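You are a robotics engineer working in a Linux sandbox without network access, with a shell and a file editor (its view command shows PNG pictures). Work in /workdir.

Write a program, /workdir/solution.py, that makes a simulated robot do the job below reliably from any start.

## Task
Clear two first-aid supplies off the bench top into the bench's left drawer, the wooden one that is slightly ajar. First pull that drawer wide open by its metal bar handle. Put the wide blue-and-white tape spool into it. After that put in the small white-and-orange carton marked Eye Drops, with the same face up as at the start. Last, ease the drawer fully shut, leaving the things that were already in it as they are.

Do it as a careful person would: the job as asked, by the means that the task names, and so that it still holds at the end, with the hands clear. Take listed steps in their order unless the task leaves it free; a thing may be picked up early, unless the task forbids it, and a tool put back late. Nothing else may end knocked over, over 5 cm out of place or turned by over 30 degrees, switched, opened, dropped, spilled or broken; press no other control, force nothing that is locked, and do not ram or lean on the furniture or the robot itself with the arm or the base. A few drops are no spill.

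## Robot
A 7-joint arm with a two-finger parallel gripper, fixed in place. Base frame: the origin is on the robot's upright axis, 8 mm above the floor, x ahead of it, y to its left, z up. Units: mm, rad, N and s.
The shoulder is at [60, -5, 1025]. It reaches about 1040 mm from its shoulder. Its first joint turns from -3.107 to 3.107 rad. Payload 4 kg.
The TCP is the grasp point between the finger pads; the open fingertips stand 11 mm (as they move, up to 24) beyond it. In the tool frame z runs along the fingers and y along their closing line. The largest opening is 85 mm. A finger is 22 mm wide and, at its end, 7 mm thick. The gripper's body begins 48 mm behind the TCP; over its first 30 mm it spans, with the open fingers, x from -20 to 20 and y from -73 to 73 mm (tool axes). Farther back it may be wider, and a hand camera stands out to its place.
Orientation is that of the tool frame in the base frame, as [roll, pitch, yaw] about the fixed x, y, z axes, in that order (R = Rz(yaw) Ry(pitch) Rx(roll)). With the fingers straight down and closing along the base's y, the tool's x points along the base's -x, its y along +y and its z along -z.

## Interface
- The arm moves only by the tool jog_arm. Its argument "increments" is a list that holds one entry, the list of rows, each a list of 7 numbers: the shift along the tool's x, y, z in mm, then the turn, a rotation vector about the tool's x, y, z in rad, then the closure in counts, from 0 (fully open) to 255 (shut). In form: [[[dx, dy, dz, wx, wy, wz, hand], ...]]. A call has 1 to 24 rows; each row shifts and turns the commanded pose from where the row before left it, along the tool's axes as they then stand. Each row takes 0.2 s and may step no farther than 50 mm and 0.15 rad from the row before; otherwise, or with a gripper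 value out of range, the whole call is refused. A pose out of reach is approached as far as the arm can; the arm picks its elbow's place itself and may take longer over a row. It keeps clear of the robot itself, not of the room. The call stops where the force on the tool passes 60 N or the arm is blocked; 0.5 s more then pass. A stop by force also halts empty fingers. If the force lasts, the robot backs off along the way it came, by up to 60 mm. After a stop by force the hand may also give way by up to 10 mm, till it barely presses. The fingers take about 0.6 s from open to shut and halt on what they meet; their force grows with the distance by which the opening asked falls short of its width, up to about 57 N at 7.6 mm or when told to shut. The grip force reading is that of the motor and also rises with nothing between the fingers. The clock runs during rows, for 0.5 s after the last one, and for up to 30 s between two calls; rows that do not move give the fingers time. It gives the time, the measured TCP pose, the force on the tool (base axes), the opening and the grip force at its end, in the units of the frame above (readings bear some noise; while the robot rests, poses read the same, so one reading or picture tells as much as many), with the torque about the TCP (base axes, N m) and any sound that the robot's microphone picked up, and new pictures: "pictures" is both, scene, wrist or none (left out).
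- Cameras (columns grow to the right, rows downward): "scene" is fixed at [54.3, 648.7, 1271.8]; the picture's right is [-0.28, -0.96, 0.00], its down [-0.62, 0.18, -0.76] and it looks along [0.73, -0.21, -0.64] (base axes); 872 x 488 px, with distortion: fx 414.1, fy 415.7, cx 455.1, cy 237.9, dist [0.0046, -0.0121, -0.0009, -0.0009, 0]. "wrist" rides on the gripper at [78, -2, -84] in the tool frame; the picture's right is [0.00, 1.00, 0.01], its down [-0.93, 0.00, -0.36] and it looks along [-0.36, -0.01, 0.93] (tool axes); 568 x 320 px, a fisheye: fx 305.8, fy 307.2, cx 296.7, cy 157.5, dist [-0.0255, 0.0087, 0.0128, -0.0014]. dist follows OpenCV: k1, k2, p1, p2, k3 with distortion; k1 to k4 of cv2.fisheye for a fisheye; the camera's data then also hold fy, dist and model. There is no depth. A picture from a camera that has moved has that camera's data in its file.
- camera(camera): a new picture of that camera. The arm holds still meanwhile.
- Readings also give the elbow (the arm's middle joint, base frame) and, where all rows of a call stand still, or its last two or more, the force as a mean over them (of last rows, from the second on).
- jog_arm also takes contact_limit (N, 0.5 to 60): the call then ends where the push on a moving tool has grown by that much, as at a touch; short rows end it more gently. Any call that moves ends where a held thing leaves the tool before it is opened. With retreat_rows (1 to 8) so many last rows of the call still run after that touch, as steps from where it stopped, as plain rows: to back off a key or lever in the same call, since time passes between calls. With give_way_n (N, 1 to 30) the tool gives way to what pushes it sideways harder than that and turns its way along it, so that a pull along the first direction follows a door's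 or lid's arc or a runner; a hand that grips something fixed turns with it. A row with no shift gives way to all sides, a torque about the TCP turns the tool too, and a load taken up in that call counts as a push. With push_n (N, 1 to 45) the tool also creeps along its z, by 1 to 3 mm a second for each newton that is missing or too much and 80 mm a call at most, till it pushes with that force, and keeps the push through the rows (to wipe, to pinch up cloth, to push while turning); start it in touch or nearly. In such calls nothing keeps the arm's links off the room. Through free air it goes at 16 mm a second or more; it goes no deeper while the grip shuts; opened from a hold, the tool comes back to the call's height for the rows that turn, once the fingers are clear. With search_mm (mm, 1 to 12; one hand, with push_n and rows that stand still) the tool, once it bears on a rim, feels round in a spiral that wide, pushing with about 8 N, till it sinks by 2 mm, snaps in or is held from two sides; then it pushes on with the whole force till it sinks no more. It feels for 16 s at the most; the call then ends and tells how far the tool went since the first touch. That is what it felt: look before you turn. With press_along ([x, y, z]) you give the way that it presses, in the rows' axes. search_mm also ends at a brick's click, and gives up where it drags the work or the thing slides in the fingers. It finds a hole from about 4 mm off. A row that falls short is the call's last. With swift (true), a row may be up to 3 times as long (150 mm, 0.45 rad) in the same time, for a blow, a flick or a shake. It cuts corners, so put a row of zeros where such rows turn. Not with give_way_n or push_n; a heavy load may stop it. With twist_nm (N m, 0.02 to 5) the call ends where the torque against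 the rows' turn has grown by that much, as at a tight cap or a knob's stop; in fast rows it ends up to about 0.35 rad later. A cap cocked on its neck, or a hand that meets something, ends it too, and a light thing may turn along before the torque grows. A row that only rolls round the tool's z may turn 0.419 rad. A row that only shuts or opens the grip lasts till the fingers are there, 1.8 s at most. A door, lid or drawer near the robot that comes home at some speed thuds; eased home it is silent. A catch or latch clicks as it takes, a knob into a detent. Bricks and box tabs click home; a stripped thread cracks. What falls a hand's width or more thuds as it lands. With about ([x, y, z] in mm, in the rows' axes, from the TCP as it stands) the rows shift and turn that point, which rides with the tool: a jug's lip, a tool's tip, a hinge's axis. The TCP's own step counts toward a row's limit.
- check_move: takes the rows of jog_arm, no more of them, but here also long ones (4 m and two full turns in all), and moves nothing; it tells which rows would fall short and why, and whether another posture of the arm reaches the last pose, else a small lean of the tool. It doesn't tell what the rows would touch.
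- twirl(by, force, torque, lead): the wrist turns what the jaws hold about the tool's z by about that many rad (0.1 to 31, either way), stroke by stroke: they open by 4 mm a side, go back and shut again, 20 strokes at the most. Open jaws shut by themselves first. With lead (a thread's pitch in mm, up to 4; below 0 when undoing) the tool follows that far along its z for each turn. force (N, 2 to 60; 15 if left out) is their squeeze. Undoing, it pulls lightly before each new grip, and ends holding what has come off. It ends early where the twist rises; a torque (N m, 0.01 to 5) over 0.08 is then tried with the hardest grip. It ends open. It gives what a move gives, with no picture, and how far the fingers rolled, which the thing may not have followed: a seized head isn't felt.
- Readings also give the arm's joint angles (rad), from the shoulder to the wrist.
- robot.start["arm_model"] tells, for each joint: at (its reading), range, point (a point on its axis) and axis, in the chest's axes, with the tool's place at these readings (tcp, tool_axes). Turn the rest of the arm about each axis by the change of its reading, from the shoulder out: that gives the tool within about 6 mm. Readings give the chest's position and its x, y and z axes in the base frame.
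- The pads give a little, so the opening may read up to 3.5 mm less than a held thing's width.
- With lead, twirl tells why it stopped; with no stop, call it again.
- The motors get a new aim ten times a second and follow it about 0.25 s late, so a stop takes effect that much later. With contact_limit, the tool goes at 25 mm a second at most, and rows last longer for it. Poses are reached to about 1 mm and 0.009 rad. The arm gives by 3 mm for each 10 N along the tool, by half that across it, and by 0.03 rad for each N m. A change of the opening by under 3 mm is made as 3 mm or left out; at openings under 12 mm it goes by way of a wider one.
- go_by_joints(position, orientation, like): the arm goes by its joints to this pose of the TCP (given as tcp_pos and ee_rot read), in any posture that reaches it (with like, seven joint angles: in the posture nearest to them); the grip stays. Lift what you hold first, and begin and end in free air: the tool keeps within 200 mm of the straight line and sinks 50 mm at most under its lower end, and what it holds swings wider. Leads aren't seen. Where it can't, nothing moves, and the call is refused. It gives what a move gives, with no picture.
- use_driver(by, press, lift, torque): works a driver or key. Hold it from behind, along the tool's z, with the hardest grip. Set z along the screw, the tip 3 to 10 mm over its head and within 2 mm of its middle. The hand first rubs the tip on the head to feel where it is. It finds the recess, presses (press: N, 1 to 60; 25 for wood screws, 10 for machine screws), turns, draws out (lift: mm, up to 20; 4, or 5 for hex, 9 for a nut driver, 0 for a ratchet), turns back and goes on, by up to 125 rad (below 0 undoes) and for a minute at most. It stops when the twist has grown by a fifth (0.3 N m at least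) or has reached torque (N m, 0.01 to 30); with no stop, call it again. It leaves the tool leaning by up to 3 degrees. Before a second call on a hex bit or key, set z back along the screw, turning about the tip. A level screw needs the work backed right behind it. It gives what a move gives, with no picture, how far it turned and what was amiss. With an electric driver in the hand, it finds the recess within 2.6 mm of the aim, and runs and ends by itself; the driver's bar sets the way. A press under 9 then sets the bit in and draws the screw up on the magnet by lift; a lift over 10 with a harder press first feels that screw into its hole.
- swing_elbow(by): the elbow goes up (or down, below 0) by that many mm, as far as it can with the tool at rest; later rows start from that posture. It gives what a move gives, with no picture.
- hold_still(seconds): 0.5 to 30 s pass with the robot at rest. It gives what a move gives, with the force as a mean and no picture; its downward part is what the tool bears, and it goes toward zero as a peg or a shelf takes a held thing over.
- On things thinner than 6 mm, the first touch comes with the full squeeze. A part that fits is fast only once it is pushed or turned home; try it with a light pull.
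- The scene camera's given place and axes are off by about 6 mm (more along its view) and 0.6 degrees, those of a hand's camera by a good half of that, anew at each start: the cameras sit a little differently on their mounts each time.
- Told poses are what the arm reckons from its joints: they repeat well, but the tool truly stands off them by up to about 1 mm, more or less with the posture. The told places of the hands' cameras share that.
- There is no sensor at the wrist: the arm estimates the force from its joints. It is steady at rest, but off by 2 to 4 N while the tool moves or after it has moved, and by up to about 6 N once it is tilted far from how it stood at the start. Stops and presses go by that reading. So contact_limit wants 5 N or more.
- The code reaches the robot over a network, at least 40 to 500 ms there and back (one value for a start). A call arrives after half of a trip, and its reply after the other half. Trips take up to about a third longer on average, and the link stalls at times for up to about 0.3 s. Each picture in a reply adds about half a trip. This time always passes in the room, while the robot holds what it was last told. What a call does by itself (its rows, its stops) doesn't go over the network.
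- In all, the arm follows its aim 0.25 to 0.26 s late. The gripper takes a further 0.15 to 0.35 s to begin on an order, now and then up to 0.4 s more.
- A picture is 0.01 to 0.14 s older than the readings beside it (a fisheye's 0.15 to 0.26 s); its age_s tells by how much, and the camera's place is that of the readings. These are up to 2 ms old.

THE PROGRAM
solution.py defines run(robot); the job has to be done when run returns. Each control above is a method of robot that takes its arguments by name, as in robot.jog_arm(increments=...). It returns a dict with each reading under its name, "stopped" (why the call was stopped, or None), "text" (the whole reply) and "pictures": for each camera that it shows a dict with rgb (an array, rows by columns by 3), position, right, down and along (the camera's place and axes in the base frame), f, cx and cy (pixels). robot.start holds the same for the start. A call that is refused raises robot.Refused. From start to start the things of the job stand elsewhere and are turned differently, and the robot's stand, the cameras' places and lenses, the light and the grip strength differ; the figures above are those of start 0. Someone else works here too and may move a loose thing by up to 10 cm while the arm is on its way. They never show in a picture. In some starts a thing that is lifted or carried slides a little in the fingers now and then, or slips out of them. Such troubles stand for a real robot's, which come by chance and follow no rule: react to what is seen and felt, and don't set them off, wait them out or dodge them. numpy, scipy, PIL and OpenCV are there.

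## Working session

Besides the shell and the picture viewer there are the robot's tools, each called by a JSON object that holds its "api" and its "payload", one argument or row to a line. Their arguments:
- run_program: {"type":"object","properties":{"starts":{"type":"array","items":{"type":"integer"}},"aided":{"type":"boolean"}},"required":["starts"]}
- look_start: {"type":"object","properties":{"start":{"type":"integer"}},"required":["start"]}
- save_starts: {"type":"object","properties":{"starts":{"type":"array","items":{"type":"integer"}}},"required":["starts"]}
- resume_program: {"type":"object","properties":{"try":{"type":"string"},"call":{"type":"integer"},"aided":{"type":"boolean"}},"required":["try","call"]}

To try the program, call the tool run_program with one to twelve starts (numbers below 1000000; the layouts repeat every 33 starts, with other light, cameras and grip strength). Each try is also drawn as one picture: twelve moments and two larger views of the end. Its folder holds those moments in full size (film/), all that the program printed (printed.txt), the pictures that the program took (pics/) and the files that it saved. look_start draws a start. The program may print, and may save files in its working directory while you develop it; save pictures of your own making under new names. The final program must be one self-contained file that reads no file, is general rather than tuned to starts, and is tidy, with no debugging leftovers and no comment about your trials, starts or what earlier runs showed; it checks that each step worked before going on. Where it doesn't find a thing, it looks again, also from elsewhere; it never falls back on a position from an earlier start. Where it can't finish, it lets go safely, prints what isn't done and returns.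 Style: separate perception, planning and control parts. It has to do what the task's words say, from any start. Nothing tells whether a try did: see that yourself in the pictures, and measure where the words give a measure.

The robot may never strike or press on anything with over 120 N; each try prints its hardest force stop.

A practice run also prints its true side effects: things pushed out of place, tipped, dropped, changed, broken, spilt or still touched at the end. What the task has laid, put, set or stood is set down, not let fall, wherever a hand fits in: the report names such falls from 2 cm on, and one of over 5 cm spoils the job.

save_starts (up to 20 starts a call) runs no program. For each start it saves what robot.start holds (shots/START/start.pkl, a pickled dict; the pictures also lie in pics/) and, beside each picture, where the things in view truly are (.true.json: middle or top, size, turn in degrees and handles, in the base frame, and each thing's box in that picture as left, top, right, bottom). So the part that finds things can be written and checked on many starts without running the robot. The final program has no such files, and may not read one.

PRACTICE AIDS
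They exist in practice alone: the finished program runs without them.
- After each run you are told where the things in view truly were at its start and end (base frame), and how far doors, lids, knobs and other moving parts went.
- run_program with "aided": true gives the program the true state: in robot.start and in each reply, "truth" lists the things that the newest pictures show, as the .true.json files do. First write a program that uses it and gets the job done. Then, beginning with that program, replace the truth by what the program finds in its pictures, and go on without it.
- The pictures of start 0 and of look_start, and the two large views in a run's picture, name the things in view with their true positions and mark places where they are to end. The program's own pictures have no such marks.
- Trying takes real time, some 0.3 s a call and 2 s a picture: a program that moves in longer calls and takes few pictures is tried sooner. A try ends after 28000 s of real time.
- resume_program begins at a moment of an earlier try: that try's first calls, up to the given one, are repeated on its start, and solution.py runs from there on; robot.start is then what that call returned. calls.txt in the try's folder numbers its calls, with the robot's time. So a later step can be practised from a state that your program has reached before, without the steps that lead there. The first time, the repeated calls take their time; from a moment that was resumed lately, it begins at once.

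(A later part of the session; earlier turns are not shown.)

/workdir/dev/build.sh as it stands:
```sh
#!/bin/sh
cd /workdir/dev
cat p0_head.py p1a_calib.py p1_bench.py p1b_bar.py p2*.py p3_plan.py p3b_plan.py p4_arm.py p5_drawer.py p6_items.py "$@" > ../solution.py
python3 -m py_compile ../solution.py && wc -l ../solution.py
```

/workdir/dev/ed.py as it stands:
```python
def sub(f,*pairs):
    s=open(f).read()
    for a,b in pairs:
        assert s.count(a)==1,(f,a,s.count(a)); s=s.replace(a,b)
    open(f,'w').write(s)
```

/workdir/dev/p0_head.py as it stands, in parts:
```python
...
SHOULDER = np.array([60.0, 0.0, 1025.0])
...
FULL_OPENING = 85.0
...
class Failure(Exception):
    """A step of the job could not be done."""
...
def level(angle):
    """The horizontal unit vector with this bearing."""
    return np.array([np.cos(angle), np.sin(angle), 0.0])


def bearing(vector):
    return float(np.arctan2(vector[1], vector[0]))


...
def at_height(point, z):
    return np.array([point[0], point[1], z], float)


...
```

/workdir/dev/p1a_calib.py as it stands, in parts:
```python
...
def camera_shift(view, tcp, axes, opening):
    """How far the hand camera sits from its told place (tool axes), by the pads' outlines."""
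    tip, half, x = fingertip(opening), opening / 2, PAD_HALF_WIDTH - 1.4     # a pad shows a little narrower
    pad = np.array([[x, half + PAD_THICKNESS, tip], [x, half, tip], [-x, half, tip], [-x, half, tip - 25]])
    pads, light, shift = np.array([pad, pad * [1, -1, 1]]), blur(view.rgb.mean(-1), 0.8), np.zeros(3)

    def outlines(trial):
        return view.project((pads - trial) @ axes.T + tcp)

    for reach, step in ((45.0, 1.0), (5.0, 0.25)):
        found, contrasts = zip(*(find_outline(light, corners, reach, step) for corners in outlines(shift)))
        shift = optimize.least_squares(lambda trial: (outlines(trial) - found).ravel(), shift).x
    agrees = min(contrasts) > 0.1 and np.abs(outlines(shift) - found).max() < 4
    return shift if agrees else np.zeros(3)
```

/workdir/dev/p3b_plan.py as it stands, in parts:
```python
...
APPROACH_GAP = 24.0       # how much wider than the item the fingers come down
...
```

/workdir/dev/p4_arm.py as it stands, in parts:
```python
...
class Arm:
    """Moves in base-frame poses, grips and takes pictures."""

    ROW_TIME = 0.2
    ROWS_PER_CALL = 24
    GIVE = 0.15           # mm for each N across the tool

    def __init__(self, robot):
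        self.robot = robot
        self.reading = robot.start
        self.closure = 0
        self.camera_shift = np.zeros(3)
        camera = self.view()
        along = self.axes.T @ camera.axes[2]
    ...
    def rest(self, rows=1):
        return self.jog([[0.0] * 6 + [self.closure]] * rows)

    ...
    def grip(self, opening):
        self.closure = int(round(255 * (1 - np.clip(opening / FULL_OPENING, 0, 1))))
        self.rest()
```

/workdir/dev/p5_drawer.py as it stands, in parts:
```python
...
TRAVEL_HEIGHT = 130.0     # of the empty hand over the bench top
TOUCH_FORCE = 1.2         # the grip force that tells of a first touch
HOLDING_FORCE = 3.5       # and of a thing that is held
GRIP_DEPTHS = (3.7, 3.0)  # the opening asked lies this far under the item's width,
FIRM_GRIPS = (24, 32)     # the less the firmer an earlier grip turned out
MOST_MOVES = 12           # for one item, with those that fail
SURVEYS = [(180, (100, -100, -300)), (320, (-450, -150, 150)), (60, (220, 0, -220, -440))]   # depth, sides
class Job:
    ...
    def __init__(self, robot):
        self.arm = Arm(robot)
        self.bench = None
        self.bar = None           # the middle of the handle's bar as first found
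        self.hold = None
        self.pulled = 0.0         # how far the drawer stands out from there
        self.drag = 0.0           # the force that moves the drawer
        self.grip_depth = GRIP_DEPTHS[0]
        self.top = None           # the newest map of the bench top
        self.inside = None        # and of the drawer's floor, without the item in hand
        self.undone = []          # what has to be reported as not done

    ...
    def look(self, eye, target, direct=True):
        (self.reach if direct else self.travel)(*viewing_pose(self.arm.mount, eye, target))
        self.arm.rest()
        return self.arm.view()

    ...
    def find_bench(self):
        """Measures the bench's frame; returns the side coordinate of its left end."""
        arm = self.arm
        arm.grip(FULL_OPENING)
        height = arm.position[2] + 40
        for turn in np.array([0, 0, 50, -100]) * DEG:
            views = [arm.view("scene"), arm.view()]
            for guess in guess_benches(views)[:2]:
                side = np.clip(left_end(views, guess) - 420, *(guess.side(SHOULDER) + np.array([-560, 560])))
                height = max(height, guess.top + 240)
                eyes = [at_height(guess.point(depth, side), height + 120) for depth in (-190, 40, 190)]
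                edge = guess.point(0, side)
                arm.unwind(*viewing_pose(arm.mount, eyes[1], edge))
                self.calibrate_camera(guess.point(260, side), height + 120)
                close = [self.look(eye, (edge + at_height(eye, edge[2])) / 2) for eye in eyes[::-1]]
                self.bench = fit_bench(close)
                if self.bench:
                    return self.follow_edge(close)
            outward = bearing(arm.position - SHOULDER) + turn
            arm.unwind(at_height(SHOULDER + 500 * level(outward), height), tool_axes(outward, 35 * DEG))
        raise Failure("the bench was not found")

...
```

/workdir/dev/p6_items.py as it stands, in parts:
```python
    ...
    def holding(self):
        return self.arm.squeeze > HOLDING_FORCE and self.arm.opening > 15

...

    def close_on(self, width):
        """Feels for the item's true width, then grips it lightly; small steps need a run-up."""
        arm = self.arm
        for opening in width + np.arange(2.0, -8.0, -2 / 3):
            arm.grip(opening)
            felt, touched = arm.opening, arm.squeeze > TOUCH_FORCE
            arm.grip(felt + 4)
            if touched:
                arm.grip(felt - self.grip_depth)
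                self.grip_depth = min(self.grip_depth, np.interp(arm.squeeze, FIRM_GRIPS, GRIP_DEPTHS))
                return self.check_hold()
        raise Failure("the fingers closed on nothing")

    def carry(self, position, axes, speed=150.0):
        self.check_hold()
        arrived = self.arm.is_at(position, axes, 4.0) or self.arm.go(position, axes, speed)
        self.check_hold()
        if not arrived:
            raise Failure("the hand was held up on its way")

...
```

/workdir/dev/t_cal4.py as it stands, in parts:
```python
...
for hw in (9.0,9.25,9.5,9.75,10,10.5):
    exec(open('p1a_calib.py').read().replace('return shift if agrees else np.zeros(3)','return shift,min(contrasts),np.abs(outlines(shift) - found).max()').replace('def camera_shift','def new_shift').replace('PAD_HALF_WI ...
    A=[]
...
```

```bash
cd /workdir/dev; rm old_calib.py; python3 - <<'E'
from ed import sub
sub('p1a_calib.py',("by the pads' outlines.","by the pads' outlines, or None."),("return shift if agrees else np.zeros(3)","return shift if agrees and np.linalg.norm(shift) < 18 else None"))
sub('p5_drawer.py',('''        arm = self.arm
        view = self.look(at_height(spot, height), spot + 120 * level(bearing(spot - SHOULDER)))
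        arm.camera_shift += camera_shift(view, arm.position, arm.axes, arm.opening)
''','''        arm = self.arm
        for ahead in (120, 170, 70):
            view = self.look(at_height(spot, height), spot + ahead * level(bearing(spot - SHOULDER)))
            shift = camera_shift(view, arm.position, arm.axes, arm.opening)
            if shift is not None:
                arm.camera_shift += shift
                return
'''))
E
cat > t_sq3.py <<'E'
import glob,re,sys,pickle,numpy as np
rows=[]
for f in sorted(sum([glob.glob('/workdir/runs/%s*/trace.txt'%p) for p in sys.argv[1:]],[])):
    L=open(f).read().split('\n'); name=None; full=None
    W=lambda l:(lambda m:m and (float(m.group(1)),float(m.group(2))))(re.search(r' w ([\d.]+) ([\d.]+) q',l))
    o={}
    for i,l in enumerate(L):
        if l.startswith('<< take_handle') and full is None: full=W(L[i-1])[1]
        if l.startswith('<< plan_grasp'): name=l.split('item=')[1].split()[0]
        if l.startswith('<< close_on') and name not in o:
            a=[W(x) or (0,0) for x in L[i-5:i]]
            o[name]='%.1f,%.1f>%.0f'%(a[0][1],a[2][1],a[4][1])
    if len(o)==2: rows.append((round(full),o['spool'],o['carton']))
print(' | '.join('%d: %s %s'%r for r in sorted(rows)))
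E
python3 t_sq3.py 04 05
```

```text
21: 0.1,2.2>20 0.9,1.6>8 | 21: 0.3,1.8>6 0.1,1.3>8 | 22: 0.2,1.8>21 0.1,1.4>8 | 22: 0.3,1.6>6 0.3,1.6>8 | 25: 0.1,1.7>19 0.2,1.8>6 | 25: 0.4,2.2>20 0.1,6.3>14 | 27: 0.1,2.0>18 0.0,1.3>8 | 28: 1.1,1.9>18 0.2,1.6>6 | 29: 0.1,1.9>19 0.7,10.3>11 | 30: 0.1,2.3>17 0.0,2.0>9 | 31: 0.0,17.0>18 0.1,2.2>14 | 32: 0.5,2.8>18 0.4,2.4>10 | 33: 0.1,1.9>19 0.1,1.6>12 | 35: 0.0,2.5>21 0.0,2.1>11 | 35: 0.0,2.9>20 1.1,3.0>11 | 35: 1.0,3.0>20 0.8,1.8>11 | 37: 1.2,3.0>18 0.7,2.1>11 | 42: 0.2,3.3>20 0.0,1.3>12 | 43: 0.3,3.2>21 0.0,1.5>17 | 45: 0.1,1.4>21 0.0,1.7>17 | 50: 0.0,1.3>18 0.3,2.4>14 | 56: 0.0,2.3>21 0.7,3.5>16 | 56: 0.1,2.6>20 0.4,2.9>16 | 57: 0.5,4.3>16 0.4,3.1>17 | 58: 0.0,3.5>21 0.0,2.7>22 | 60: 0.0,1.9>17 0.1,1.6>17 | 60: 0.1,2.4>17 0.9,3.5>17 | 61: 0.2,2.1>17 0.1,1.7>17 | 63: 0.0,3.3>18 0.0,1.9>11 | 65: 0.1,2.7>25 0.8,3.7>18 | 66: 0.0,1.7>19 0.0,2.4>18 | 66: 0.0,3.1>25 0.1,1.3>16 | 68: 0.1,2.7>20 0.0,2.3>18 | 68: 0.8,4.8>36 0.0,1.7>19 | 69: 0.0,2.2>22 0.0,3.3>14 | 76: 0.0,3.0>18 1.0,4.1>17 | 76: 0.0,3.4>24 0.1,3.6>16 | 76: 0.1,1.7>22 0.2,3.8>20 | 76: 0.1,2.9>22 0.0,3.0>14 | 76: 0.1,3.1>22 0.1,3.7>16 | 76: 0.3,5.5>35 0.9,1.9>22 | 77: 0.6,5.5>22 0.4,3.9>16 | 77: 0.7,5.3>34 0.6,4.1>21 | 78: 0.1,3.1>28 0.7,4.4>23 | 82: 0.0,2.3>23 0.0,1.5>22 | 82: 0.2,5.2>27 0.2,1.7>15 | 83: 0.0,3.8>37 0.5,1.9>19 | 84: 0.1,3.8>24 0.1,3.8>18 | 85: 0.0,4.6>20 0.2,1.7>16 | 85: 0.0,5.9>20 0.0,2.2>16 | 87: 0.0,1.3>25 0.0,1.4>23 | 90: 0.0,2.6>20 0.2,2.5>16 | 92: 0.6,5.4>26 0.1,1.6>21 | 93: 0.0,5.6>36 0.6,4.5>26 | 93: 0.2,3.6>21 0.1,1.9>16 | 95: 0.0,3.0>42 0.0,4.3>26 | 95: 0.1,4.5>35 0.0,2.0>16
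```

```bash
cd /workdir/dev; cat > x_law2.py <<'E'


def run(robot):
    A=Arm(robot)
    W=A.opening
    for rep in range(4):
        out=[]
        for ask in np.arange(W-APPROACH_GAP+0.5,10,-1/3):
            A.grip(ask+4.7); A.grip(ask)
            if A.squeeze>0.3: out.append('%d:%.1f/%.1f'%(A.closure,A.opening,A.squeeze))
            if A.squeeze>(6,8,10,14)[rep] or A.reading['stopped']: break
        A.rest(10)
        print(*out,'later',A.squeeze,A.reading['stopped'])
    A.grip(W)
E
./build.sh x_law2.py; grep -n -B1 '>> close_on' ../runs/052_start8[0-9]/trace.txt | grep -o '052_start[0-9]*\|t [0-9.]* ' | paste -sd' ' | cut -c1-900; for s in 80 81 82 83 84 85 86 87 88 89; do grep -m1 -B1 '<< take_handle' ../runs/052_start$s/trace.txt | grep -o 'w [0-9.]* [0-9.]*' | sed "s/^/$s /"; done
```

```text
1649 ../solution.py
052_start80 t 137.8  052_start80 052_start80 t 211.5  052_start80 052_start80 t 305.2  052_start80 052_start80 t 365.0  052_start80 052_start81 t 189.1  052_start81 052_start81 t 319.7  052_start81 052_start82 t 148.1  052_start82 052_start82 t 248.9  052_start82 052_start83 t 144.1  052_start83 052_start83 t 249.0  052_start83 052_start84 t 186.1  052_start84 052_start84 t 320.1  052_start84 052_start85 t 164.5  052_start85 052_start85 t 285.7  052_start85 052_start86 t 154.0  052_start86 052_start86 t 265.1  052_start86 052_start87 t 144.5  052_start87 052_start87 t 238.1  052_start87 052_start88 t 140.0  052_start88 052_start88 t 216.9  052_start88 052_start88 t 307.8  052_start88 052_start89 t 160.8  052_start89 052_start89 t 275.9  052_start89
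80 w 10.0 76.1
81 w 10.5 87.3
82 w 10.4 63.3
83 w 9.6 92.9
84 w 8.6 75.6
85 w 10.1 56.9
86 w 8.7 81.5
87 w 10.8 68.3
88 w 9.7 94.7
89 w 10.0 95.2
```

{"api": "resume_program", "payload": {
  "try": "052_start77",
  "call": 184,
  "aided": true
}}

```text
start 77: the program ran to its end; ended at 563 s after 176 calls; force stops 0; side effects: eye drops broken; the hand isn't clear of eye drops; picture: runs/053_start77/film.png
truly, at the start (base frame, mm): left bench drawer middle [828.0, 169.0, 598.0], slid to 38.7 (shut 0.0, open 319.0); tape spool middle [900.0, 9.0, 743.0], turned 101.0 degrees; eye drop carton middle [633.0, 1.0, 745.0], turned 86.0 degrees; sponge middle [482.0, -469.0, 744.0]; right bench drawer middle [419.0, -330.0, 598.0], slid to 0.0 (shut 0.0, open 319.0)
truly, at the end (base frame, mm): left bench drawer middle [622.0, 359.0, 598.0], slid to 319.2 (shut 0.0, open 319.0); tape spool middle [524.0, 214.0, 582.0], turned 73.0 degrees; left drawer of the bench top [662.0, 323.0, 569.0], turned -133.0 degrees; eye drop carton middle [632.0, 2.0, 745.0], turned 86.0 degrees; bite gel tube middle [544.0, 122.0, 574.0], turned -137.0 degrees; tube cap middle [520.0, 147.0, 579.0], turned -137.0 degrees; box of plasters middle [639.0, 211.0, 582.0], turned -147.0 degrees; antiseptic cream tube middle [438.0, 220.0, 574.0], turned -130.0 degrees; burn gel carton middle [687.0, 304.0, 584.0], turned -105.0 degrees; tube cap middle [411.0, 243.0, 579.0], turned -130.0 degrees; nose drop carton middle [642.0, 352.0, 584.0], turned -102.0 degrees; box of plasters middle [469.0, 315.0, 582.0], turned -143.0 degrees; narrow tablet strip middle [833.0, 315.0, 571.0], turned 13.0 degrees; right bench drawer middle [419.0, -330.0, 598.0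], slid to 0.0 (shut 0.0, open 319.0); plaster pack middle [1058.0, 30.0, 735.0], turned -150.0 degrees; tablet strip middle [1062.0, 21.0, 744.0], turned -150.0 degrees
truly, parts that move: left bench drawer slides from 0 (shut) to 319 (open) mm: 38.7 at the start, 38.7 to 319.2 on the way, 319.2 at the end; right bench drawer slides from 0 (shut) to 319 (open) mm: 0 at the start, 0 to 0 on the way, 0 at the end
166:29.5/1.7 167:30.0/0.9 168:29.5/4.2 169:29.5/5.7 170:29.5/7.2 later 7.8 None
167:29.5/2.8 168:29.5/1.8 169:29.5/4.1 170:29.5/6.0 later 0.1 None
183:24.5/2.4 184:24.5/0.9 185:24.0/4.3 186:24.0/6.3 187:24.0/6.8 188:23.3/2.7 later 0.1 None
194:20.4/2.3 195:20.4/1.2 196:20.4/4.6 197:19.9/6.4 198:19.9/7.1 199:19.9/7.5 200:19.9/29.3 later 9.3 None
```

```bash
cd /workdir/dev; cp p6_items.py bak_p6_firm.txt; cp p5_drawer.py bak_p5_firm.txt; python3 - <<'E'
from ed import sub
s=open('p6_items.py').read(); a=s.index('    def close_on'); b=s.index('    def carry')
sub('p6_items.py',(s[a:b],'''    def close_on(self, width):
        """Narrows the fingers bit by bit till they grip lightly; so small a step needs a run-up."""
        arm, opening = self.arm, width + 1.0
        while opening > width - 9:
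            arm.grip(opening)
            if arm.squeeze > LIGHT_GRIP:
                return
            opening -= arm.GRIP_STEP * (1 if arm.squeeze > TOUCH_FORCE else 2)
            arm.grip(opening + 5)
        raise Failure("the fingers closed on nothing")

'''),("self.arm.squeeze > HOLDING_FORCE","self.arm.squeeze > TOUCH_FORCE"))
s=open('p5_drawer.py').read(); a=s.index('TOUCH_FORCE ='); b=s.index('MOST_MOVES =')
sub('p5_drawer.py',(s[a:b],'''TOUCH_FORCE = 0.6         # the grip force that tells of a thing between the fingers
LIGHT_GRIP = 3.0          # enough to carry either item; a hard grip crushes the carton
'''),("        self.grip_depth = GRIP_DEPTHS[0]\n",""))
sub('p4_arm.py',("    GIVE = 0.15 ","    GRIP_STEP = FULL_OPENING / 255\n    GIVE = 0.15 "))
E
./build.sh hooks.py; for d in ../runs/04[1-8]_start*; do grep -m1 -B1 '<< take_handle' $d/trace.txt 2>/dev/null | grep -o 'w [0-9.]* [0-9.]*' | awk -v d=${d#*start} '{printf "%s:%d ",d,$3}'; done; echo; cat ../runs/05[0-2]*/trace.txt | grep -o ' w 8[0-9.]* [0-9.]*' | awk '{print $3}' | sort -n | uniq -c | tail -5; grep -l slipped ../runs/0[45]*/printed.txt
```

```text
1697 ../solution.py
44:39 45:83 46:60 47:75 48:93 49:34 50:81 51:78 45:82 46:60 50:81 53:29 54:31 55:30 56:38 52:20 57:42 58:31 59:84 60:27 62:27 63:49 61:65 64:77 65:67 66:55 67:66 68:34 69:42 70:92 71:25 72:76 73:22 74:58 23:68 52:20 59:84 61:65 66:55 75:21 76:24 77:76 78:89 79:59 
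      1 81.7
      1 81.8
      1 82.0
      2 82.1
      1 82.2
../runs/041_start44/printed.txt
../runs/041_start45/printed.txt
../runs/041_start46/printed.txt
../runs/041_start47/printed.txt
../runs/041_start48/printed.txt
../runs/041_start49/printed.txt
../runs/041_start50/printed.txt
../runs/041_start51/printed.txt
../runs/042_start45/printed.txt
../runs/042_start46/printed.txt
../runs/042_start50/printed.txt
../runs/042_start53/printed.txt
../runs/042_start54/printed.txt
../runs/042_start55/printed.txt
../runs/042_start56/printed.txt
../runs/043_start63/printed.txt
../runs/044_start68/printed.txt
../runs/044_start71/printed.txt
../runs/048_start66/printed.txt
../runs/048_start76/printed.txt
../runs/048_start77/printed.txt
../runs/051_start76/printed.txt
../runs/052_start77/printed.txt
../runs/052_start80/printed.txt
```

```bash
cd /workdir/dev; cat p3_plan.py p3b_plan.py
```

```text
# ---------------------------------------------------------------------------
# Planning: reach, viewpoints and the hold on the handle
# ---------------------------------------------------------------------------

STAND = np.array([[-130.0, -155.0, 670.0], [165.0, 215.0, 745.0]])   # the plate under the arm
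BAR_IN_PADS = 8.0         # a held bar lies this far beyond the TCP, to keep the tips off the drawer
BAR_AT_TIPS = 29.5        # and this far when the shut fingers press on it
BAR_OPENING = 28.0
STEEP_SLOPE = 43 * DEG    # from higher up, the bar shows against the floor instead of the wood
LOW_SLOPE = 33 * DEG      # flat enough for the hand to pass under the bench top
FLAT_SLOPE = 16 * DEG     # the flattest that keeps the wrist off the robot's stand
LONGEST_PULL = 330.0


def wrist_distance(position, axes):
    return np.linalg.norm(position - WRIST_TO_TCP * axes[:, 2] - SHOULDER, axis=-1)


def reachable(position, axes, spare=0.0):
    distance = wrist_distance(position, axes)
    return (distance > WRIST_REACH[0] + spare) & (distance < WRIST_REACH[1] - spare)


def upper_arm_lean(position, axes):
    """How far the upper arm leans forward with the elbow up; below zero the arm folds over backward."""
    wrist = position - WRIST_TO_TCP * axes[:, 2] - SHOULDER
    span = np.linalg.norm(wrist)
    return (np.arctan2(wrist @ level(bearing(position - SHOULDER)), wrist[2])
            - np.arccos((UPPER_ARM ** 2 + span ** 2 - FOREARM ** 2) / (2 * UPPER_ARM * span)))


def within_reach(position, axes):
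    """This position, drawn level toward the robot as far as the arm's length asks for."""
    inward = -level(bearing(position - SHOULDER))
    nearer = position + np.arange(0.0, 200.0, 5.0)[:, None] * inward
    return nearer[np.argmax(wrist_distance(nearer, axes) < WRIST_REACH[1])]


def stand_clearance(position, axes):
    """The distance from the hand's axis to the robot's own stand."""
    points = position - np.linspace(0, WRIST_TO_TCP, 8)[:, None] * axes[:, 2]
    return float(np.linalg.norm(points - np.clip(points, *STAND), axis=1).min())


def roll_from_arm(position, axes):
    """The bearing of the camera's side, counted from the way that the arm points."""
    return wrap(bearing(axes[:, 0]) - bearing(position - SHOULDER))


def viewing_pose(mount, eye, target):
    """A tool pose that puts the camera near `eye` with `target` in the clear part of its picture."""
    place, tilt = mount
    outward = bearing(eye - SHOULDER)
    for back in sorted(range(-200, 500, 20), key=abs):
        for turn in np.array([0, 30, -30, 60, -60, 90, -90]) * DEG:
            spot = eye - back * level(outward)
            sight = target - spot
            lean = tilt - 4 * DEG + np.arctan2(sight @ level(outward + turn), -sight[2])
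            axes = tool_axes(outward + turn, min(lean, 65 * DEG))
            position = spot - axes @ place
            if reachable(position, axes, spare=15) and upper_arm_lean(position, axes) > 3 * DEG:
                return position, axes
    raise Failure("no viewpoint is within reach")


@dataclass
class BarHold:
    """A way to hold the bar: the camera's side along it, a swing along it, the slope when open."""
    bench: Bench
    sign: int
    swing: float
    open_slope: float

    def pose(self, bar, slope, back=0.0):
        """The tool pose, sloping down by `slope`, that stands `back` short of holding the bar."""
        z = self.bench.inward * np.cos(slope) - UP * np.sin(slope)
        x = self.bench.left * self.sign
        axes = np.column_stack([x, np.cross(z, x), z]) @ Rotation.from_euler("y", self.swing).as_matrix()
        return bar - (BAR_IN_PADS + back) * axes[:, 2], axes

    def pressing_pose(self, bar):
        """The shut fingertips' width lies across the bar; a little low, as they ride up under load."""
        z = self.pose(bar, FLAT_SLOPE)[1][:, 2]
        return bar - BAR_AT_TIPS * z - 4 * UP, tool_axes(bearing(z), np.arccos(-z[2]))

    def slope(self, pulled):
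        return float(np.interp(pulled, [40.0, 220.0], [LOW_SLOPE, self.open_slope]))


def plan_bar_hold(bench, bar):
    """The hold that leaves the arm most room over the drawer's whole travel."""
    def cost(hold):
        poses = [hold.pose(bar - pulled * bench.inward, hold.slope(pulled), back)
                 for pulled, back in ((-50, 0), (0, 70), (100, 0), (200, 0),
                                      (LONGEST_PULL - 15, 0), (LONGEST_PULL - 15, 35))]
        distances = [wrist_distance(*pose) for pose in poses]
        return (max(0, 380 - min(distances)) + 2 * max(0, max(distances) - 680)
                + 2 * max(0, 110 - min(stand_clearance(*pose) for pose in poses))
                + 2 * max(0, max(abs(roll_from_arm(*pose)) for pose in poses) / DEG - 90)
                + 0.6 * abs(hold.swing) / DEG + 0.5 * abs(hold.open_slope / DEG - 55))

    return min((BarHold(bench, sign, swing * DEG, slope * DEG) for sign in (1, -1)
                for swing in (-30, -20, -10, 0, 10, 20, 30) for slope in (50, 55, 60)), key=cost)


# ---------------------------------------------------------------------------
# Planning: grasps and places
# ---------------------------------------------------------------------------

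HAND_BOXES = [((-20, 20), (-70, 70), (-100, -48)),      # knuckles
              ((-38, 38), (-45, 45), (-150, -78)),      # palm
              ((-57, -38), (-25, 25), (-125, -88)),     # cable box
              ((38, 105), (-30, 30), (-122, -80)),      # camera
              ((-48, 80), (-48, 48), (-170, -145)),     # flange
              ((-48, 48), (-48, 48), (-350, -170))]     # wrist
TIP_CLEARANCE = 5.0       # between the fingertips and what the item stands on
GRIP_HEIGHT = 18.0        # where the pads' middle line meets the item's axis
CLUTTER_HEIGHT = 38.0     # lower parts of the hand have to keep off other things
CARRY_HEIGHT = 50.0       # of an item's foot over the bench top
APPROACH_GAP = 24.0       # how much wider than the item the fingers come down
RELEASE_GAP = 8.0         # and how much wider they let go
GOOD_MARGIN = 14.0
LEAST_MARGIN = -5.0       # the maps draw things and walls a little larger than they are
MOST_ROLL = 105 * DEG
LEANS = np.array(sorted(range(-28, 65, 4), key=abs)) * DEG
TIPPING_LEANS = (60 * DEG, -30 * DEG)


@dataclass
class Grasp:
    """A hold on an item at rest. A tipping hold goes over to the other tipping lean before it lets go."""
    item: Item
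    heading: float
    lean: float = 0.0
    tipping: bool = False

    @property
    def width(self):
        return float(np.ptp(self.item.outline() @ level(self.heading + np.pi / 2)))

    def pose(self, foot):
        """The tool's pose when the item's foot is at that place."""
        axes = tool_axes(self.heading, self.lean)
        height, beyond = self.item.height / 2, 0.0
        if not self.tipping:
            height = max(height, GRIP_HEIGHT)
            beyond = (GRIP_HEIGHT - TIP_CLEARANCE - PAD_HALF_WIDTH * abs(np.sin(self.lean))) / np.cos(self.lean)
        return foot + height * UP + (beyond - fingertip(self.width)) * axes[:, 2], axes

    def hand(self, gap):
        """Points on the hand's edges, from the item's foot, with the fingers `gap` wider than the item."""
        opening = min(self.width + gap, FULL_OPENING)
        tip, half = fingertip(opening), opening / 2
        backs = [((-PAD_HALF_WIDTH, PAD_HALF_WIDTH), (-half - 13, half + 13), (tip - PAD_LENGTH, tip - 7))]
        edges = [np.linspace(a, b, 12) for box in finger_boxes(opening) + backs + HAND_BOXES
                 for a, b in combinations(box_corners(box), 2) if np.count_nonzero(a != b) == 1]
        position, axes = self.pose(np.zeros(3))
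        return np.concatenate(edges) @ axes.T + position

    def roll(self, feet):
        """How far the hand is turned from the way that the arm points, with the item at these places."""
        return np.abs(wrap(self.heading - np.arctan2(feet[..., 1] - SHOULDER[1], feet[..., 0] - SHOULDER[0])))

    def reaches(self, feet, bench, spare):
        """Whether the arm can hold the item at these places and at carrying height over them."""
        lifted = feet * [1, 1, 0] + (bench.top + CARRY_HEIGHT) * UP
        return (reachable(*self.pose(feet), spare) & reachable(*self.pose(lifted), spare)
                & (self.roll(feet) < MOST_ROLL))

    def moved(self, foot, heading, lean):
        """The same hold after the hand has taken the item elsewhere."""
        turn = tool_axes(heading, lean) @ tool_axes(self.heading, self.lean).T
        return Grasp(replace(self.item, foot=foot, axes=turn @ self.item.axes), heading, lean, self.tipping)


def plain_grasps(item):
    """Holds from above, each with its cost; fingers that close a little askew turn the item straight."""
    if item.model.name == "spool" and abs(item.axes[2, 2]) > 0.5:
        return [(Grasp(item, bearing(item.foot - SHOULDER) + turn * DEG), 0.0) for turn in range(-90, 91, 15)]
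    square = [Grasp(item, bearing(sign * axis)) for axis in item.axes.T if abs(axis[2]) < 0.5 for sign in (1, -1)]
    return [(grasp.moved(item.foot, grasp.heading + skew * DEG, 0.0), 0.4 * grasp.width + 3 * abs(skew))
            for grasp in square for skew in (0, -12, 12, -24, 24)]


def tipping_grasps(item):
    """The holds that bring a toppled item's top up, or halfway if it lies on it."""
    if item.upright:
        return []
    top = item.axes @ item.top
    if top[2] < -0.5:
        side = item.axes[:, 2 if abs(item.top[1]) > 0.5 else 1]
        faces = [side, -side]
    else:
        faces = [top, -top] if item.model.name == "spool" else [top]
    return [Grasp(item, bearing(sign * face), lean, tipping=True)
            for face in faces for sign, lean in zip((-1, 1), TIPPING_LEANS)]


def wall_margins(surface, hand, feet):
    """How far the hand stays from a drawer's walls and the bench top, with the item at these places."""
    bench, area = surface.bench, surface.area
    if not surface.sunken:
        return np.inf
    low = hand[hand[:, 2] < bench.top - area.floor + 12]
    depths, sides = low @ bench.inward, low @ bench.left
    depth, side = bench.depth(feet), bench.side(feet)
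    return np.minimum.reduce([depth + depths.min() - area.front, area.back - depth - depths.max(),
                              side + sides.min() - area.right, area.left - side - sides.max()])


def plan_grasp(item, surface):
    """A hold that rights the item if there is one, else the most upright one that keeps off other things."""
    room = surface.room(without=item)

    def possible(grasp):
        return (grasp.reaches(item.foot, surface.bench, spare=5)
                and wall_margins(surface, grasp.hand(APPROACH_GAP), item.foot) > LEAST_MARGIN)

    def margin(grasp):
        hand = grasp.hand(APPROACH_GAP)
        return sample(room, surface.cell_of(item.foot + hand[hand[:, 2] < CLUTTER_HEIGHT])).min()

    tipping = [grasp for grasp in tipping_grasps(item)
               if not surface.sunken and possible(grasp) and margin(grasp) > 5]
    if tipping:
        return max(tipping, key=margin)
    options = []
    for upright, cost in plain_grasps(item):
        grasp = next(filter(possible, (replace(upright, lean=lean) for lean in LEANS)), None)
        if grasp:
            cost += (abs(grasp.lean) + 0.05 * grasp.roll(item.foot)) / DEG + 4 * max(0.0, 10 - margin(grasp))
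            options.append((cost, grasp))
    if not options:
        raise OutOfReach(f"the hand cannot get at the {item.model.name}")
    return min(options, key=itemgetter(0))[1]


def place_margins(grasp, gap, surface, room):
    """For each cell, the room round hand and item with its foot there; none at all where out of reach."""
    hand, corners = grasp.hand(gap), grasp.item.outline()
    rim = np.linspace(corners, np.roll(corners, 1, 0), 12).reshape(-1, 3)
    cells = np.round(surface.cells(np.concatenate([hand[hand[:, 2] < CLUTTER_HEIGHT], rim]))).astype(int)
    reach = np.abs(cells).max()
    footprint = np.zeros((2 * reach + 1,) * 2, np.uint8)
    footprint[cells[:, 1] + reach, cells[:, 0] + reach] = 1
    margins = np.minimum(cv2.erode(room, footprint), wall_margins(surface, hand, surface.points))
    return np.where(grasp.reaches(surface.points, surface.bench, spare=20), margins, -np.inf)


def plan_place(grasp, surface, room, near, enough):
    """The hold as it lets go at a place close to `near` with `enough` room, and the room that is left.

    A place on the bench top has to suit the next hold on the item as well.
    """
    lean = sum(TIPPING_LEANS) - grasp.lean if grasp.tipping else grasp.lean
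    way = np.linalg.norm(surface.points - near, axis=-1)
    options = []
    for heading in surface.bench.yaw + np.arange(0, 360, 15) * DEG:
        release = grasp.moved(near, heading, lean)
        margins = place_margins(release, RELEASE_GAP, surface, room)
        if not surface.sunken:
            following = tipping_grasps(release.item) or [Grasp(release.item, heading)]
            margins = np.minimum(margins, np.max([place_margins(hold, APPROACH_GAP, surface, room)
                                                  for hold in following], axis=0))
        scores = (np.minimum(margins, enough) + 0.1 * np.minimum(margins, 2 * enough)
                  - enough * way / 3000 - 0.6 * release.roll(surface.points))
        cell = np.unravel_index(np.argmax(scores), scores.shape)
        options.append((scores[cell], grasp.moved(surface.points[cell], heading, lean), float(margins[cell])))
    return max(options, key=itemgetter(0))[1:]


def plan_drawer_place(grasp, inside):
    """A place in the drawer; the spool leaves the best one for the carton, which is larger."""
    item, kept = grasp.item, None
    if item.model.name == "spool":
        model = carton_model()
        carton = Grasp(Item(model, item.foot, np.eye(3), 1.1 * model.usual_size, UP), 0.0)
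        kept = plan_place(carton, inside, inside.room(), item.foot, GOOD_MARGIN)[0].item
    return plan_place(grasp, inside, inside.room(besides=kept), item.foot, GOOD_MARGIN)


def plan_move(item, surface, top, inside):
    """The hold as it takes an item off `surface` and as it lets go.

    The item goes into the drawer if it lies upright on the bench top and the hold fits in
    there; otherwise it goes to a handy place on the bench top, to be taken anew. Without
    such a place a tight one in the drawer will do, where the spool may also lie on its side.
    """
    grasp = plan_grasp(item, surface)
    stowed, fit = (None, -np.inf) if surface.sunken else plan_drawer_place(grasp, inside)
    if item.upright and fit > (0.75 * GOOD_MARGIN if grasp.lean else LEAST_MARGIN):
        return grasp, stowed
    handy = top.bench.point(0, (inside.area.left + inside.area.right) / 2)
    release, margin = plan_place(grasp, top, top.room(without=item), handy, 3 * GOOD_MARGIN)
    if margin > 0:
        return grasp, release
    if fit > LEAST_MARGIN and (stowed.item.upright or item.model.name == "spool"):
        return grasp, stowed
    raise OutOfReach(f"no free place for the {item.model.name} is within reach")
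```

{"api": "run_program", "payload": {
  "starts": [77,76,80,88,89,66,71,75,63,68],
  "aided": true
}}

```text
start 77: the program ran to its end; ended at 474 s after 257 calls; force stops 0; side effects: none; picture: runs/054_start77/film.png
truly, at the start (base frame, mm): left bench drawer middle [828.0, 169.0, 598.0], slid to 38.7 (shut 0.0, open 319.0); tape spool middle [900.0, 9.0, 743.0], turned 101.0 degrees; eye drop carton middle [633.0, 1.0, 745.0], turned 86.0 degrees; sponge middle [482.0, -469.0, 744.0]; right bench drawer middle [419.0, -330.0, 598.0], slid to 0.0 (shut 0.0, open 319.0)
truly, at the end (base frame, mm): left bench drawer middle [857.0, 142.0, 598.0], slid to 0.0 (shut 0.0, open 319.0)
truly, parts that move: left bench drawer slides from 0 (shut) to 319 (open) mm: 38.7 at the start, -0 to 319.2 on the way, 0 at the end; right bench drawer slides from 0 (shut) to 319 (open) mm: 0 at the start, 0 to 0 on the way, 0 at the end
The spool and the carton are in the drawer, and it is shut.

start 76: the program ran to its end; ended at 423 s after 248 calls; force stops 0; side effects: none; picture: runs/054_start76/film.png
truly, at the start (base frame, mm): left bench drawer middle [713.0, 399.0, 531.0], slid to 37.6 (shut 0.0, open 310.0); tape spool middle [660.0, 149.0, 661.0], turned 144.0 degrees; eye drop carton middle [712.0, 283.0, 661.0], turned -123.0 degrees
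truly, at the end (base frame, mm): left bench drawer middle [750.0, 395.0, 531.0], slid to -0.0 (shut 0.0, open 310.0)
truly, parts that move: left bench drawer slides from 0 (shut) to 310 (open) mm: 37.6 at the start, -0 to 310 on the way, -0 at the end; right bench drawer slides from 0 (shut) to 310 (open) mm: 0 at the start, 0 to 0 on the way, 0 at the end
The spool and the carton are in the drawer, and it is shut.

start 80: the program ran to its end; ended at 419 s after 295 calls; force stops 0; side effects: none; picture: runs/054_start80/film.png
truly, at the start (base frame, mm): left bench drawer middle [750.0, 426.0, 630.0], slid to 41.5 (shut 0.0, open 342.0); tape spool middle [885.0, 448.0, 781.0], turned 130.0 degrees; eye drop carton middle [736.0, 197.0, 783.0], turned -21.0 degrees
truly, at the end (base frame, mm): left bench drawer middle [792.0, 426.0, 630.0], slid to 0.0 (shut 0.0, open 342.0)
truly, parts that move: left bench drawer slides from 0 (shut) to 342 (open) mm: 41.5 at the start, 0 to 342.4 on the way, 0 at the end; right bench drawer slides from 0 (shut) to 342 (open) mm: 0 at the start, 0 to 0 on the way, 0 at the end
The spool and the carton are in the drawer, and it is shut.

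start 88: the program ran to its end; ended at 435 s after 304 calls; force stops 0; side effects: none; picture: runs/054_start88/film.png
truly, at the start (base frame, mm): left bench drawer middle [852.0, 117.0, 584.0], slid to 41.4 (shut 0.0, open 342.0); tape spool middle [1025.0, 44.0, 725.0], turned -129.0 degrees; eye drop carton middle [619.0, -43.0, 725.0], turned -124.0 degrees
truly, at the end (base frame, mm): left bench drawer middle [882.0, 88.0, 584.0], slid to 0.0 (shut 0.0, open 342.0)
truly, parts that move: left bench drawer slides from 0 (shut) to 342 (open) mm: 41.4 at the start, -0 to 341.7 on the way, 0 at the end; right bench drawer slides from 0 (shut) to 342 (open) mm: 0 at the start, 0 to 0 on the way, 0 at the end
The spool and the carton are in the drawer, and it is shut.

start 89: the program ran to its end; ended at 403 s after 242 calls; force stops 0; side effects: none; picture: runs/054_start89/film.png
truly, at the start (base frame, mm): left bench drawer middle [185.0, 846.0, 594.0], slid to 42.3 (shut 0.0, open 349.0); tape spool middle [61.0, 861.0, 740.0], turned -52.0 degrees; eye drop carton middle [205.0, 794.0, 740.0], turned -79.0 degrees
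truly, at the end (base frame, mm): left bench drawer middle [188.0, 888.0, 594.0], slid to 0.0 (shut 0.0, open 349.0)
truly, parts that move: left bench drawer slides from 0 (shut) to 349 (open) mm: 42.3 at the start, -0 to 349.1 on the way, 0 at the end
The spool and the carton are in the drawer, and it is shut.

start 66: the program ran to its end; ended at 412 s after 247 calls; force stops 0; side effects: none; picture: runs/054_start66/film.png
truly, at the start (base frame, mm): left bench drawer middle [784.0, 359.0, 591.0], slid to 37.5 (shut 0.0, open 309.0); tape spool middle [717.0, 484.0, 734.0], turned -112.0 degrees; eye drop carton middle [781.0, 95.0, 736.0], turned -146.0 degrees
truly, at the end (base frame, mm): left bench drawer middle [822.0, 358.0, 591.0], slid to 0.0 (shut 0.0, open 309.0)
truly, parts that move: left bench drawer slides from 0 (shut) to 309 (open) mm: 37.5 at the start, 0 to 309.5 on the way, 0 at the end; right bench drawer slides from 0 (shut) to 309 (open) mm: 0 at the start, 0 to 0 on the way, 0 at the end
The spool and the carton are in the drawer, and it is shut.

start 71: the program ran to its end; ended at 461 s after 308 calls; force stops 0; side effects: none; picture: runs/054_start71/film.png
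truly, at the start (base frame, mm): left bench drawer middle [850.0, -89.0, 530.0], slid to 37.8 (shut 0.0, open 312.0); tape spool middle [932.0, 39.0, 659.0], turned -71.0 degrees; eye drop carton middle [893.0, -172.0, 662.0], turned 108.0 degrees
truly, at the end (base frame, mm): left bench drawer middle [875.0, -61.0, 530.0], slid to 0.0 (shut 0.0, open 312.0)
truly, parts that move: left bench drawer slides from 0 (shut) to 312 (open) mm: 37.8 at the start, -0 to 312.2 on the way, 0 at the end
Trying again: the item slipped out of the fingers.
The spool and the carton are in the drawer, and it is shut.

start 75: the program ran to its end; ended at 503 s after 352 calls; force stops 0; side effects: none; picture: runs/054_start75/film.png
truly, at the start (base frame, mm): left bench drawer middle [877.0, -207.0, 656.0], slid to 41.6 (shut 0.0, open 343.0); tape spool middle [875.0, -147.0, 815.0], turned -150.0 degrees; eye drop carton middle [752.0, -435.0, 816.0], turned 131.0 degrees
truly, at the end (base frame, mm): left bench drawer middle [907.0, -237.0, 656.0], slid to 0.0 (shut 0.0, open 343.0)
truly, parts that move: left bench drawer slides from 0 (shut) to 343 (open) mm: 41.6 at the start, -0 to 343 on the way, 0 at the end; right bench drawer slides from 0 (shut) to 343 (open) mm: 0 at the start, 0 to 0 on the way, 0 at the end
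Trying again: the item slipped out of the fingers.
Trying again: the item slipped out of the fingers.
The spool and the carton are in the drawer, and it is shut.

start 63: the program ran to its end; ended at 364 s after 244 calls; force stops 0; side effects: none; picture: runs/054_start63/film.png
truly, at the start (base frame, mm): left bench drawer middle [378.0, 726.0, 519.0], slid to 37.5 (shut 0.0, open 309.0); tape spool middle [480.0, 640.0, 644.0], turned 37.0 degrees; eye drop carton middle [410.0, 628.0, 646.0], turned 35.0 degrees
truly, at the end (base frame, mm): left bench drawer middle [408.0, 749.0, 519.0], slid to 0.0 (shut 0.0, open 309.0)
truly, parts that move: left bench drawer slides from 0 (shut) to 309 (open) mm: 37.5 at the start, -0 to 309.3 on the way, 0 at the end; right bench drawer slides from 0 (shut) to 309 (open) mm: 0 at the start, 0 to 0 on the way, 0 at the end
The spool and the carton are in the drawer, and it is shut.

start 68: the program ran to its end; ended at 363 s after 245 calls; force stops 0; side effects: none; picture: runs/054_start68/film.png
truly, at the start (base frame, mm): left bench drawer middle [866.0, -305.0, 617.0], slid to 42.6 (shut 0.0, open 351.0); tape spool middle [685.0, -298.0, 764.0], turned 102.0 degrees; eye drop carton middle [594.0, -491.0, 767.0], turned 41.0 degrees
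truly, at the end (base frame, mm): left bench drawer middle [897.0, -334.0, 617.0], slid to 0.0 (shut 0.0, open 351.0)
truly, parts that move: left bench drawer slides from 0 (shut) to 351 (open) mm: 42.6 at the start, -0 to 351.4 on the way, 0 at the end; right bench drawer slides from 0 (shut) to 351 (open) mm: 0 at the start, 0 to 0 on the way, 0 at the end
The spool and the carton are in the drawer, and it is shut.
```

```bash
cd /workdir/dev; python3 rep.py 054 | cut -c1-260; cat > t_hold.py <<'E'
import glob,re,sys
for f in sorted(sum([glob.glob('/workdir/runs/%s*/trace.txt'%p) for p in sys.argv[1:]],[])):
    L=open(f).read().split('\n'); on=False; full=None
    W=lambda l:(lambda m:m and (float(m.group(1)),float(m.group(2))))(re.search(r' w ([\d.]+) ([\d.]+) q',l))
    for i,l in enumerate(L):
        if l.startswith('<< take_handle') and full is None: full=W(L[i-1])[1]
        if l.startswith('<< plan_grasp'): name=l.split('item=')[1].split()[0]; lean=float(re.search(r'lean=\(?([-\d.e]+)',l).group(1))
        if l.startswith('<< close_on'): on=True; o=['%.1f'%W(L[i-1])[1]]
        elif on and W(l): o.append('%.1f'%W(l)[1]+('!' if 'left the' in l else ''))
        elif on and l.startswith('HELD'): o.append('(t%s)'%l.split('tilt')[1].split()[0])
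        elif on and l.startswith('>> withdraw'): on=False; print(f.split('/')[-2],'%.0f'%full,name,'lean%.0f'%(lean*57.3),*o)
E
python3 t_hold.py 054
```

```text
054_start63 | lean12 m18 sq4.1 slid1/tilt0 | lean4 m15 sq4.4 slid1/tilt0 [!! go_by_joints it found no way there; nothing moved] shut-2.2 shut-0.6 END:t tilt0->0 dz-139 END:e tilt0->0 dz-139
054_start66 [!! go_by_joints it found no way there; nothing moved] | lean20 m23 sq4.8 slid0/tilt1 | lean4 m14 sq3.5 slid0/tilt0 shut-3.2 shut-2.7 END:t tilt0->0 dz-160 END:e tilt0->0 dz-160
054_start68 | lean0 m27 sq20.9 slid1/tilt0 | lean8 m27 sq3.6 slid1/tilt0 shut0.9 shut1.5 END:t tilt0->0 dz-164 END:e tilt0->0 dz-164
054_start71 | lean32 m19 sq18.3 slid2/tilt0 | lean32 m68 sq3.8 [stopped in row 6: the held thing left the tool @265.4] [FAIL carry the item slipped out of the fingers] [FAIL set_down the item slipped out of the fingers] lean0 m17 sq4.8 slid3/tilt1 shut-1.6 shu
054_start75 | lean24 m18 sq3.4 slid0/tilt0 | lean24 m27 sq20.2 [stopped in row 1: the held thing left the tool @271.1] [FAIL carry the item slipped out of the fingers] [FAIL move_item the item slipped out of the fingers] lean24 m27 sq8.6 [stopped in row 4: the
054_start76 | lean0 m20 sq19.0 slid1/tilt0 | lean4 m15 sq4.9 slid2/tilt1 shut0.3 shut2.1 END:t tilt0->0 dz-143 END:e tilt0->0 dz-143
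054_start77 | lean24 m13 sq5.0 slid0/tilt0 | lean0 m24 sq4.9 slid1/tilt0 shut-4.3 shut-3.0 END:t tilt0->0 dz-161 END:e tilt0->0 dz-161
054_start80 | lean48 m62 sq5.8 slid0/tilt1 lean0 m17 sq5.2 slid1/tilt0 | lean4 m28 sq3.9 slid1/tilt0 [!! go_by_joints it found no way there; nothing moved] shut-1.4 shut0.5 END:t tilt0->0 dz-169 END:e tilt0->0 dz-168
054_start88 | lean56 m84 sq5.7 slid2/tilt0 lean0 m26 sq5.7 slid1/tilt0 | lean0 m22 sq6.3 slid2/tilt0 shut1.8 shut1.6 END:t tilt0->0 dz-155 END:e tilt0->0 dz-155
054_start89 | lean32 m16 sq6.1 slid1/tilt0 | lean20 m23 sq4.9 slid1/tilt0 shut5.4 shut4.4 END:t tilt0->0 dz-161 END:e tilt0->0 dz-161
054_start63 49 spool lean12 4.1 3.8 (t0) 3.7 (t0) 3.4 (t0) 3.7 (t0) 4.0 2.6
054_start63 49 carton lean4 4.4 4.4 (t0) 4.5 (t0) 4.1 (t0) 4.3 (t0) 4.2 4.4
054_start66 56 spool lean20 4.8 5.1 (t1) 5.0 5.0 5.1 5.0 52.4
054_start66 56 carton lean4 3.5 3.6 (t0) 3.7 3.5 3.0 3.7 3.3
054_start68 35 spool lean0 20.9 20.1 (t0) 20.2 (t0) 20.0 (t0) 19.7 (t0) 20.4 20.4
054_start68 35 carton lean8 3.6 3.0 (t0) 3.2 (t0) 3.4 (t0) 3.4 (t0) 2.9 3.2
054_start71 25 spool lean32 18.3 24.5 (t1) 24.9 (t0) 24.7 (t0) 25.1 (t0) 24.9 24.5
054_start71 25 carton lean32 3.8 4.5 (t1) 0.0!
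054_start71 25 carton lean0 4.8 4.5 (t0) 4.7 (t1) 4.8 (t1) 4.2 (t1) 4.5 4.4
054_start75 22 spool lean24 3.4 3.1 (t0) 2.8 2.4 3.1 2.6 2.9
054_start75 22 carton lean24 20.2 0.6! (t0)
054_start75 22 carton lean24 8.6 0.0!
054_start75 22 carton lean28 3.9 4.6 (t0) 4.3 4.4 4.1 3.6 3.7
054_start76 25 spool lean0 19.0 18.3 (t1) 18.7 (t0) 18.4 (t1) 18.4 (t0) 17.5 18.5
054_start76 25 carton lean4 4.9 5.1 (t0) 4.7 (t1) 5.2 (t0) 5.1 (t1) 5.0 4.3
054_start77 77 spool lean24 5.0 5.6 (t0) 5.1 (t0) 5.1 (t0) 5.5 5.5 5.1
054_start77 77 carton lean0 4.9 5.4 (t0) 5.1 (t0) 5.3 5.3 (t0) 4.8 5.2
054_start80 76 spool lean48 5.8 5.1 (t1) 5.6 (t1) (t1) 5.4 5.6
054_start80 76 spool lean0 5.2 5.6 (t1) 5.2 (t1) 5.3 4.9 (t0) 5.3 4.8
054_start80 76 carton lean4 3.9 3.5 (t0) 3.6 (t0) 3.6 4.0 3.3 3.3
054_start88 96 spool lean56 5.7 5.9 (t0) 5.5 (t0) (t0) 5.8 5.6
054_start88 96 spool lean0 5.7 5.8 (t0) 5.9 (t1) 6.2 (t0) 6.0 (t0) 5.8 21.6
054_start88 96 carton lean0 6.3 6.3 (t0) 5.4 (t0) 6.2 (t0) 6.0 (t0) 5.6 6.2
054_start89 95 spool lean32 6.1 6.2 (t0) 6.9 (t1) 7.0 (t0) 6.0 (t0) 6.7 5.5
054_start89 95 carton lean20 4.9 3.9 (t1) 4.0 (t0) 4.9 (t0) 4.0 (t0) 4.5 4.1
```

```bash
cd /workdir/dev; f(){ sed 's/q \[[^]]*\]//' | cut -c1-190; }; grep -B14 -A3 'left the tool' ../runs/054_start75/trace.txt | grep -v 'pic' | f; echo; grep -B6 -A1 'left the tool' ../runs/054_start71/trace.txt | f; echo; grep -B3 -A4 ' 52.4 ' ../runs/054_start66/trace.txt | f; grep -B2 -A3 ' 21.6 q' ../runs/054_start88/trace.txt | f
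```

```text
    jog 1  t 257.2 [750.0, -429.5, 828.8] F [1.6, -1.8, 1.3] w 34.3 0.1   
    jog 1  t 258.2 [750.1, -429.8, 829.8] F [1.5, -1.8, 1.1] w 38.5 0.2   
    jog 1  t 259.4 [750.2, -429.7, 828.7] F [1.5, -1.5, 1.0] w 33.3 0.1   
    jog 1  t 260.4 [750.2, -429.7, 828.8] F [1.5, -1.5, 1.0] w 37.2 0.1   
    jog 1  t 261.4 [750.2, -429.7, 828.8] F [1.5, -1.6, 1.0] w 32.8 0.8   
    jog 1  t 262.4 [750.3, -429.6, 828.8] F [1.5, -1.5, 1.0] w 38.0 0.2   
    jog 1  t 263.6 [750.3, -429.7, 828.8] F [1.5, -1.5, 1.1] w 32.8 0.5   
    jog 1  t 264.9 [750.3, -429.7, 828.8] F [1.5, -1.6, 1.0] w 36.9 0.1   
    jog 1  t 266.9 [750.3, -429.6, 829.0] F [1.5, -1.6, 1.0] w 41.6 0.0   
    jog 1  t 268.4 [750.3, -429.6, 829.1] F [1.6, -1.5, 1.0] w 36.4 0.0   
    jog 1  t 270.3 [750.2, -429.6, 829.2] F [1.5, -1.4, 1.2] w 31.2 20.2   
<< close_on None
<< take None
>> carry
    jog 4  t 271.1 [749.8, -428.9, 838.6] F [2.6, -0.2, 1.2] w 31.7 0.6  stopped in row 1: the held thing left the tool 
<< FAIL carry the item slipped out of the fingers
HELD eye drop carton [-3.8  1.  23.1] tilt 0 [58.0, 33.0, 32.0]
--
    jog 11 {'contact_limit': 8} t 316.7 [749.8, -427.6, 828.6] F [0.6, -1.3, 1.7] w 56.4 0.1   
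>> close_on
    jog 1  t 317.9 [749.8, -427.5, 828.8] F [1.0, -1.6, 1.3] w 33.3 0.1   
    jog 1  t 319.2 [749.8, -427.6, 828.8] F [0.9, -1.6, 1.4] w 37.2 0.0   
    jog 1  t 320.2 [749.8, -427.6, 828.8] F [0.8, -1.7, 1.4] w 32.5 0.0   
    jog 1  t 321.2 [749.8, -427.6, 828.9] F [0.9, -1.6, 1.3] w 36.4 0.1   
    jog 1  t 322.2 [749.8, -427.6, 828.9] F [0.9, -1.6, 1.4] w 32.0 1.0   
    jog 1  t 323.4 [749.7, -427.6, 828.9] F [0.9, -1.7, 1.3] w 36.9 0.1   
    jog 1  t 324.4 [749.7, -427.7, 828.9] F [0.9, -1.7, 1.3] w 32.0 0.1   
    jog 1  t 325.7 [749.7, -427.7, 828.9] F [0.9, -1.7, 1.3] w 35.9 0.1   
    jog 1  t 326.7 [749.7, -427.6, 829.0] F [0.9, -1.6, 1.4] w 31.7 8.6   
<< close_on None
<< take None
>> carry
    jog 4  t 328.2 [750.4, -427.1, 879.6] F [2.3, -1.1, 1.5] w 30.7 0.0  stopped in row 4: the held thing left the tool 
<< FAIL carry the item slipped out of the fingers
<< FAIL move_item the item slipped out of the fingers

>> carry
    jog 4  t 262.7 [888.3, -173.5, 725.5] F [-0.5, -0.3, -1.2] w 52.0 4.5   
<< carry None
   pic 40 held wrist
HELD eye drop carton [-1.7  0.2 13.7] tilt 1 [52.0, 30.0, 28.0]
>> set_down
    jog 6  t 265.4 [749.6, -61.4, 726.9] F [0.8, 1.1, 0.6] w 50.0 0.0  stopped in row 6: the held thing left the tool 
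>> carry

<< carry None
   pic 27 held wrist
    jog 7 {'contact_limit': 8} t 180.2 [497.7, 292.6, 609.4] F [0.1, -1.0, 1.4] w 34.0 5.0   
    jog 24 {'contact_limit': 6} t 185.0 [498.0, 292.7, 587.6] F [0.0, -0.3, 1.1] w 34.0 52.4  stopped in row 20: TOUCH 
>> withdraw
    jog 1  t 186.0 [498.0, 292.6, 587.6] F [0.2, -0.5, 0.7] w 42.5 0.1   
    jog 4  t 187.5 [497.8, 292.7, 632.8] F [0.5, -1.1, -1.3] w 42.5 0.1   
    jog 8  t 189.7 [497.7, 292.4, 807.7] F [0.2, -0.6, 0.8] w 42.5 0.1   
HELD tape spool [-1.2 -0.6 12.8] tilt 0 [39.0, 39.0, 27.0]
    jog 7 {'contact_limit': 8} t 234.8 [596.6, 255.3, 600.5] F [0.0, -1.3, 2.1] w 39.1 5.8   
    jog 24 {'contact_limit': 6} t 238.9 [597.8, 255.6, 582.5] F [-0.5, -0.2, 3.2] w 39.1 21.6  stopped in row 18: TOUCH 
>> withdraw
    jog 1  t 240.1 [597.6, 255.7, 582.7] F [-0.3, -1.2, 2.6] w 47.1 0.0   
    jog 4  t 241.7 [596.4, 255.0, 626.9] F [1.1, -0.3, 1.4] w 47.1 0.1   
```

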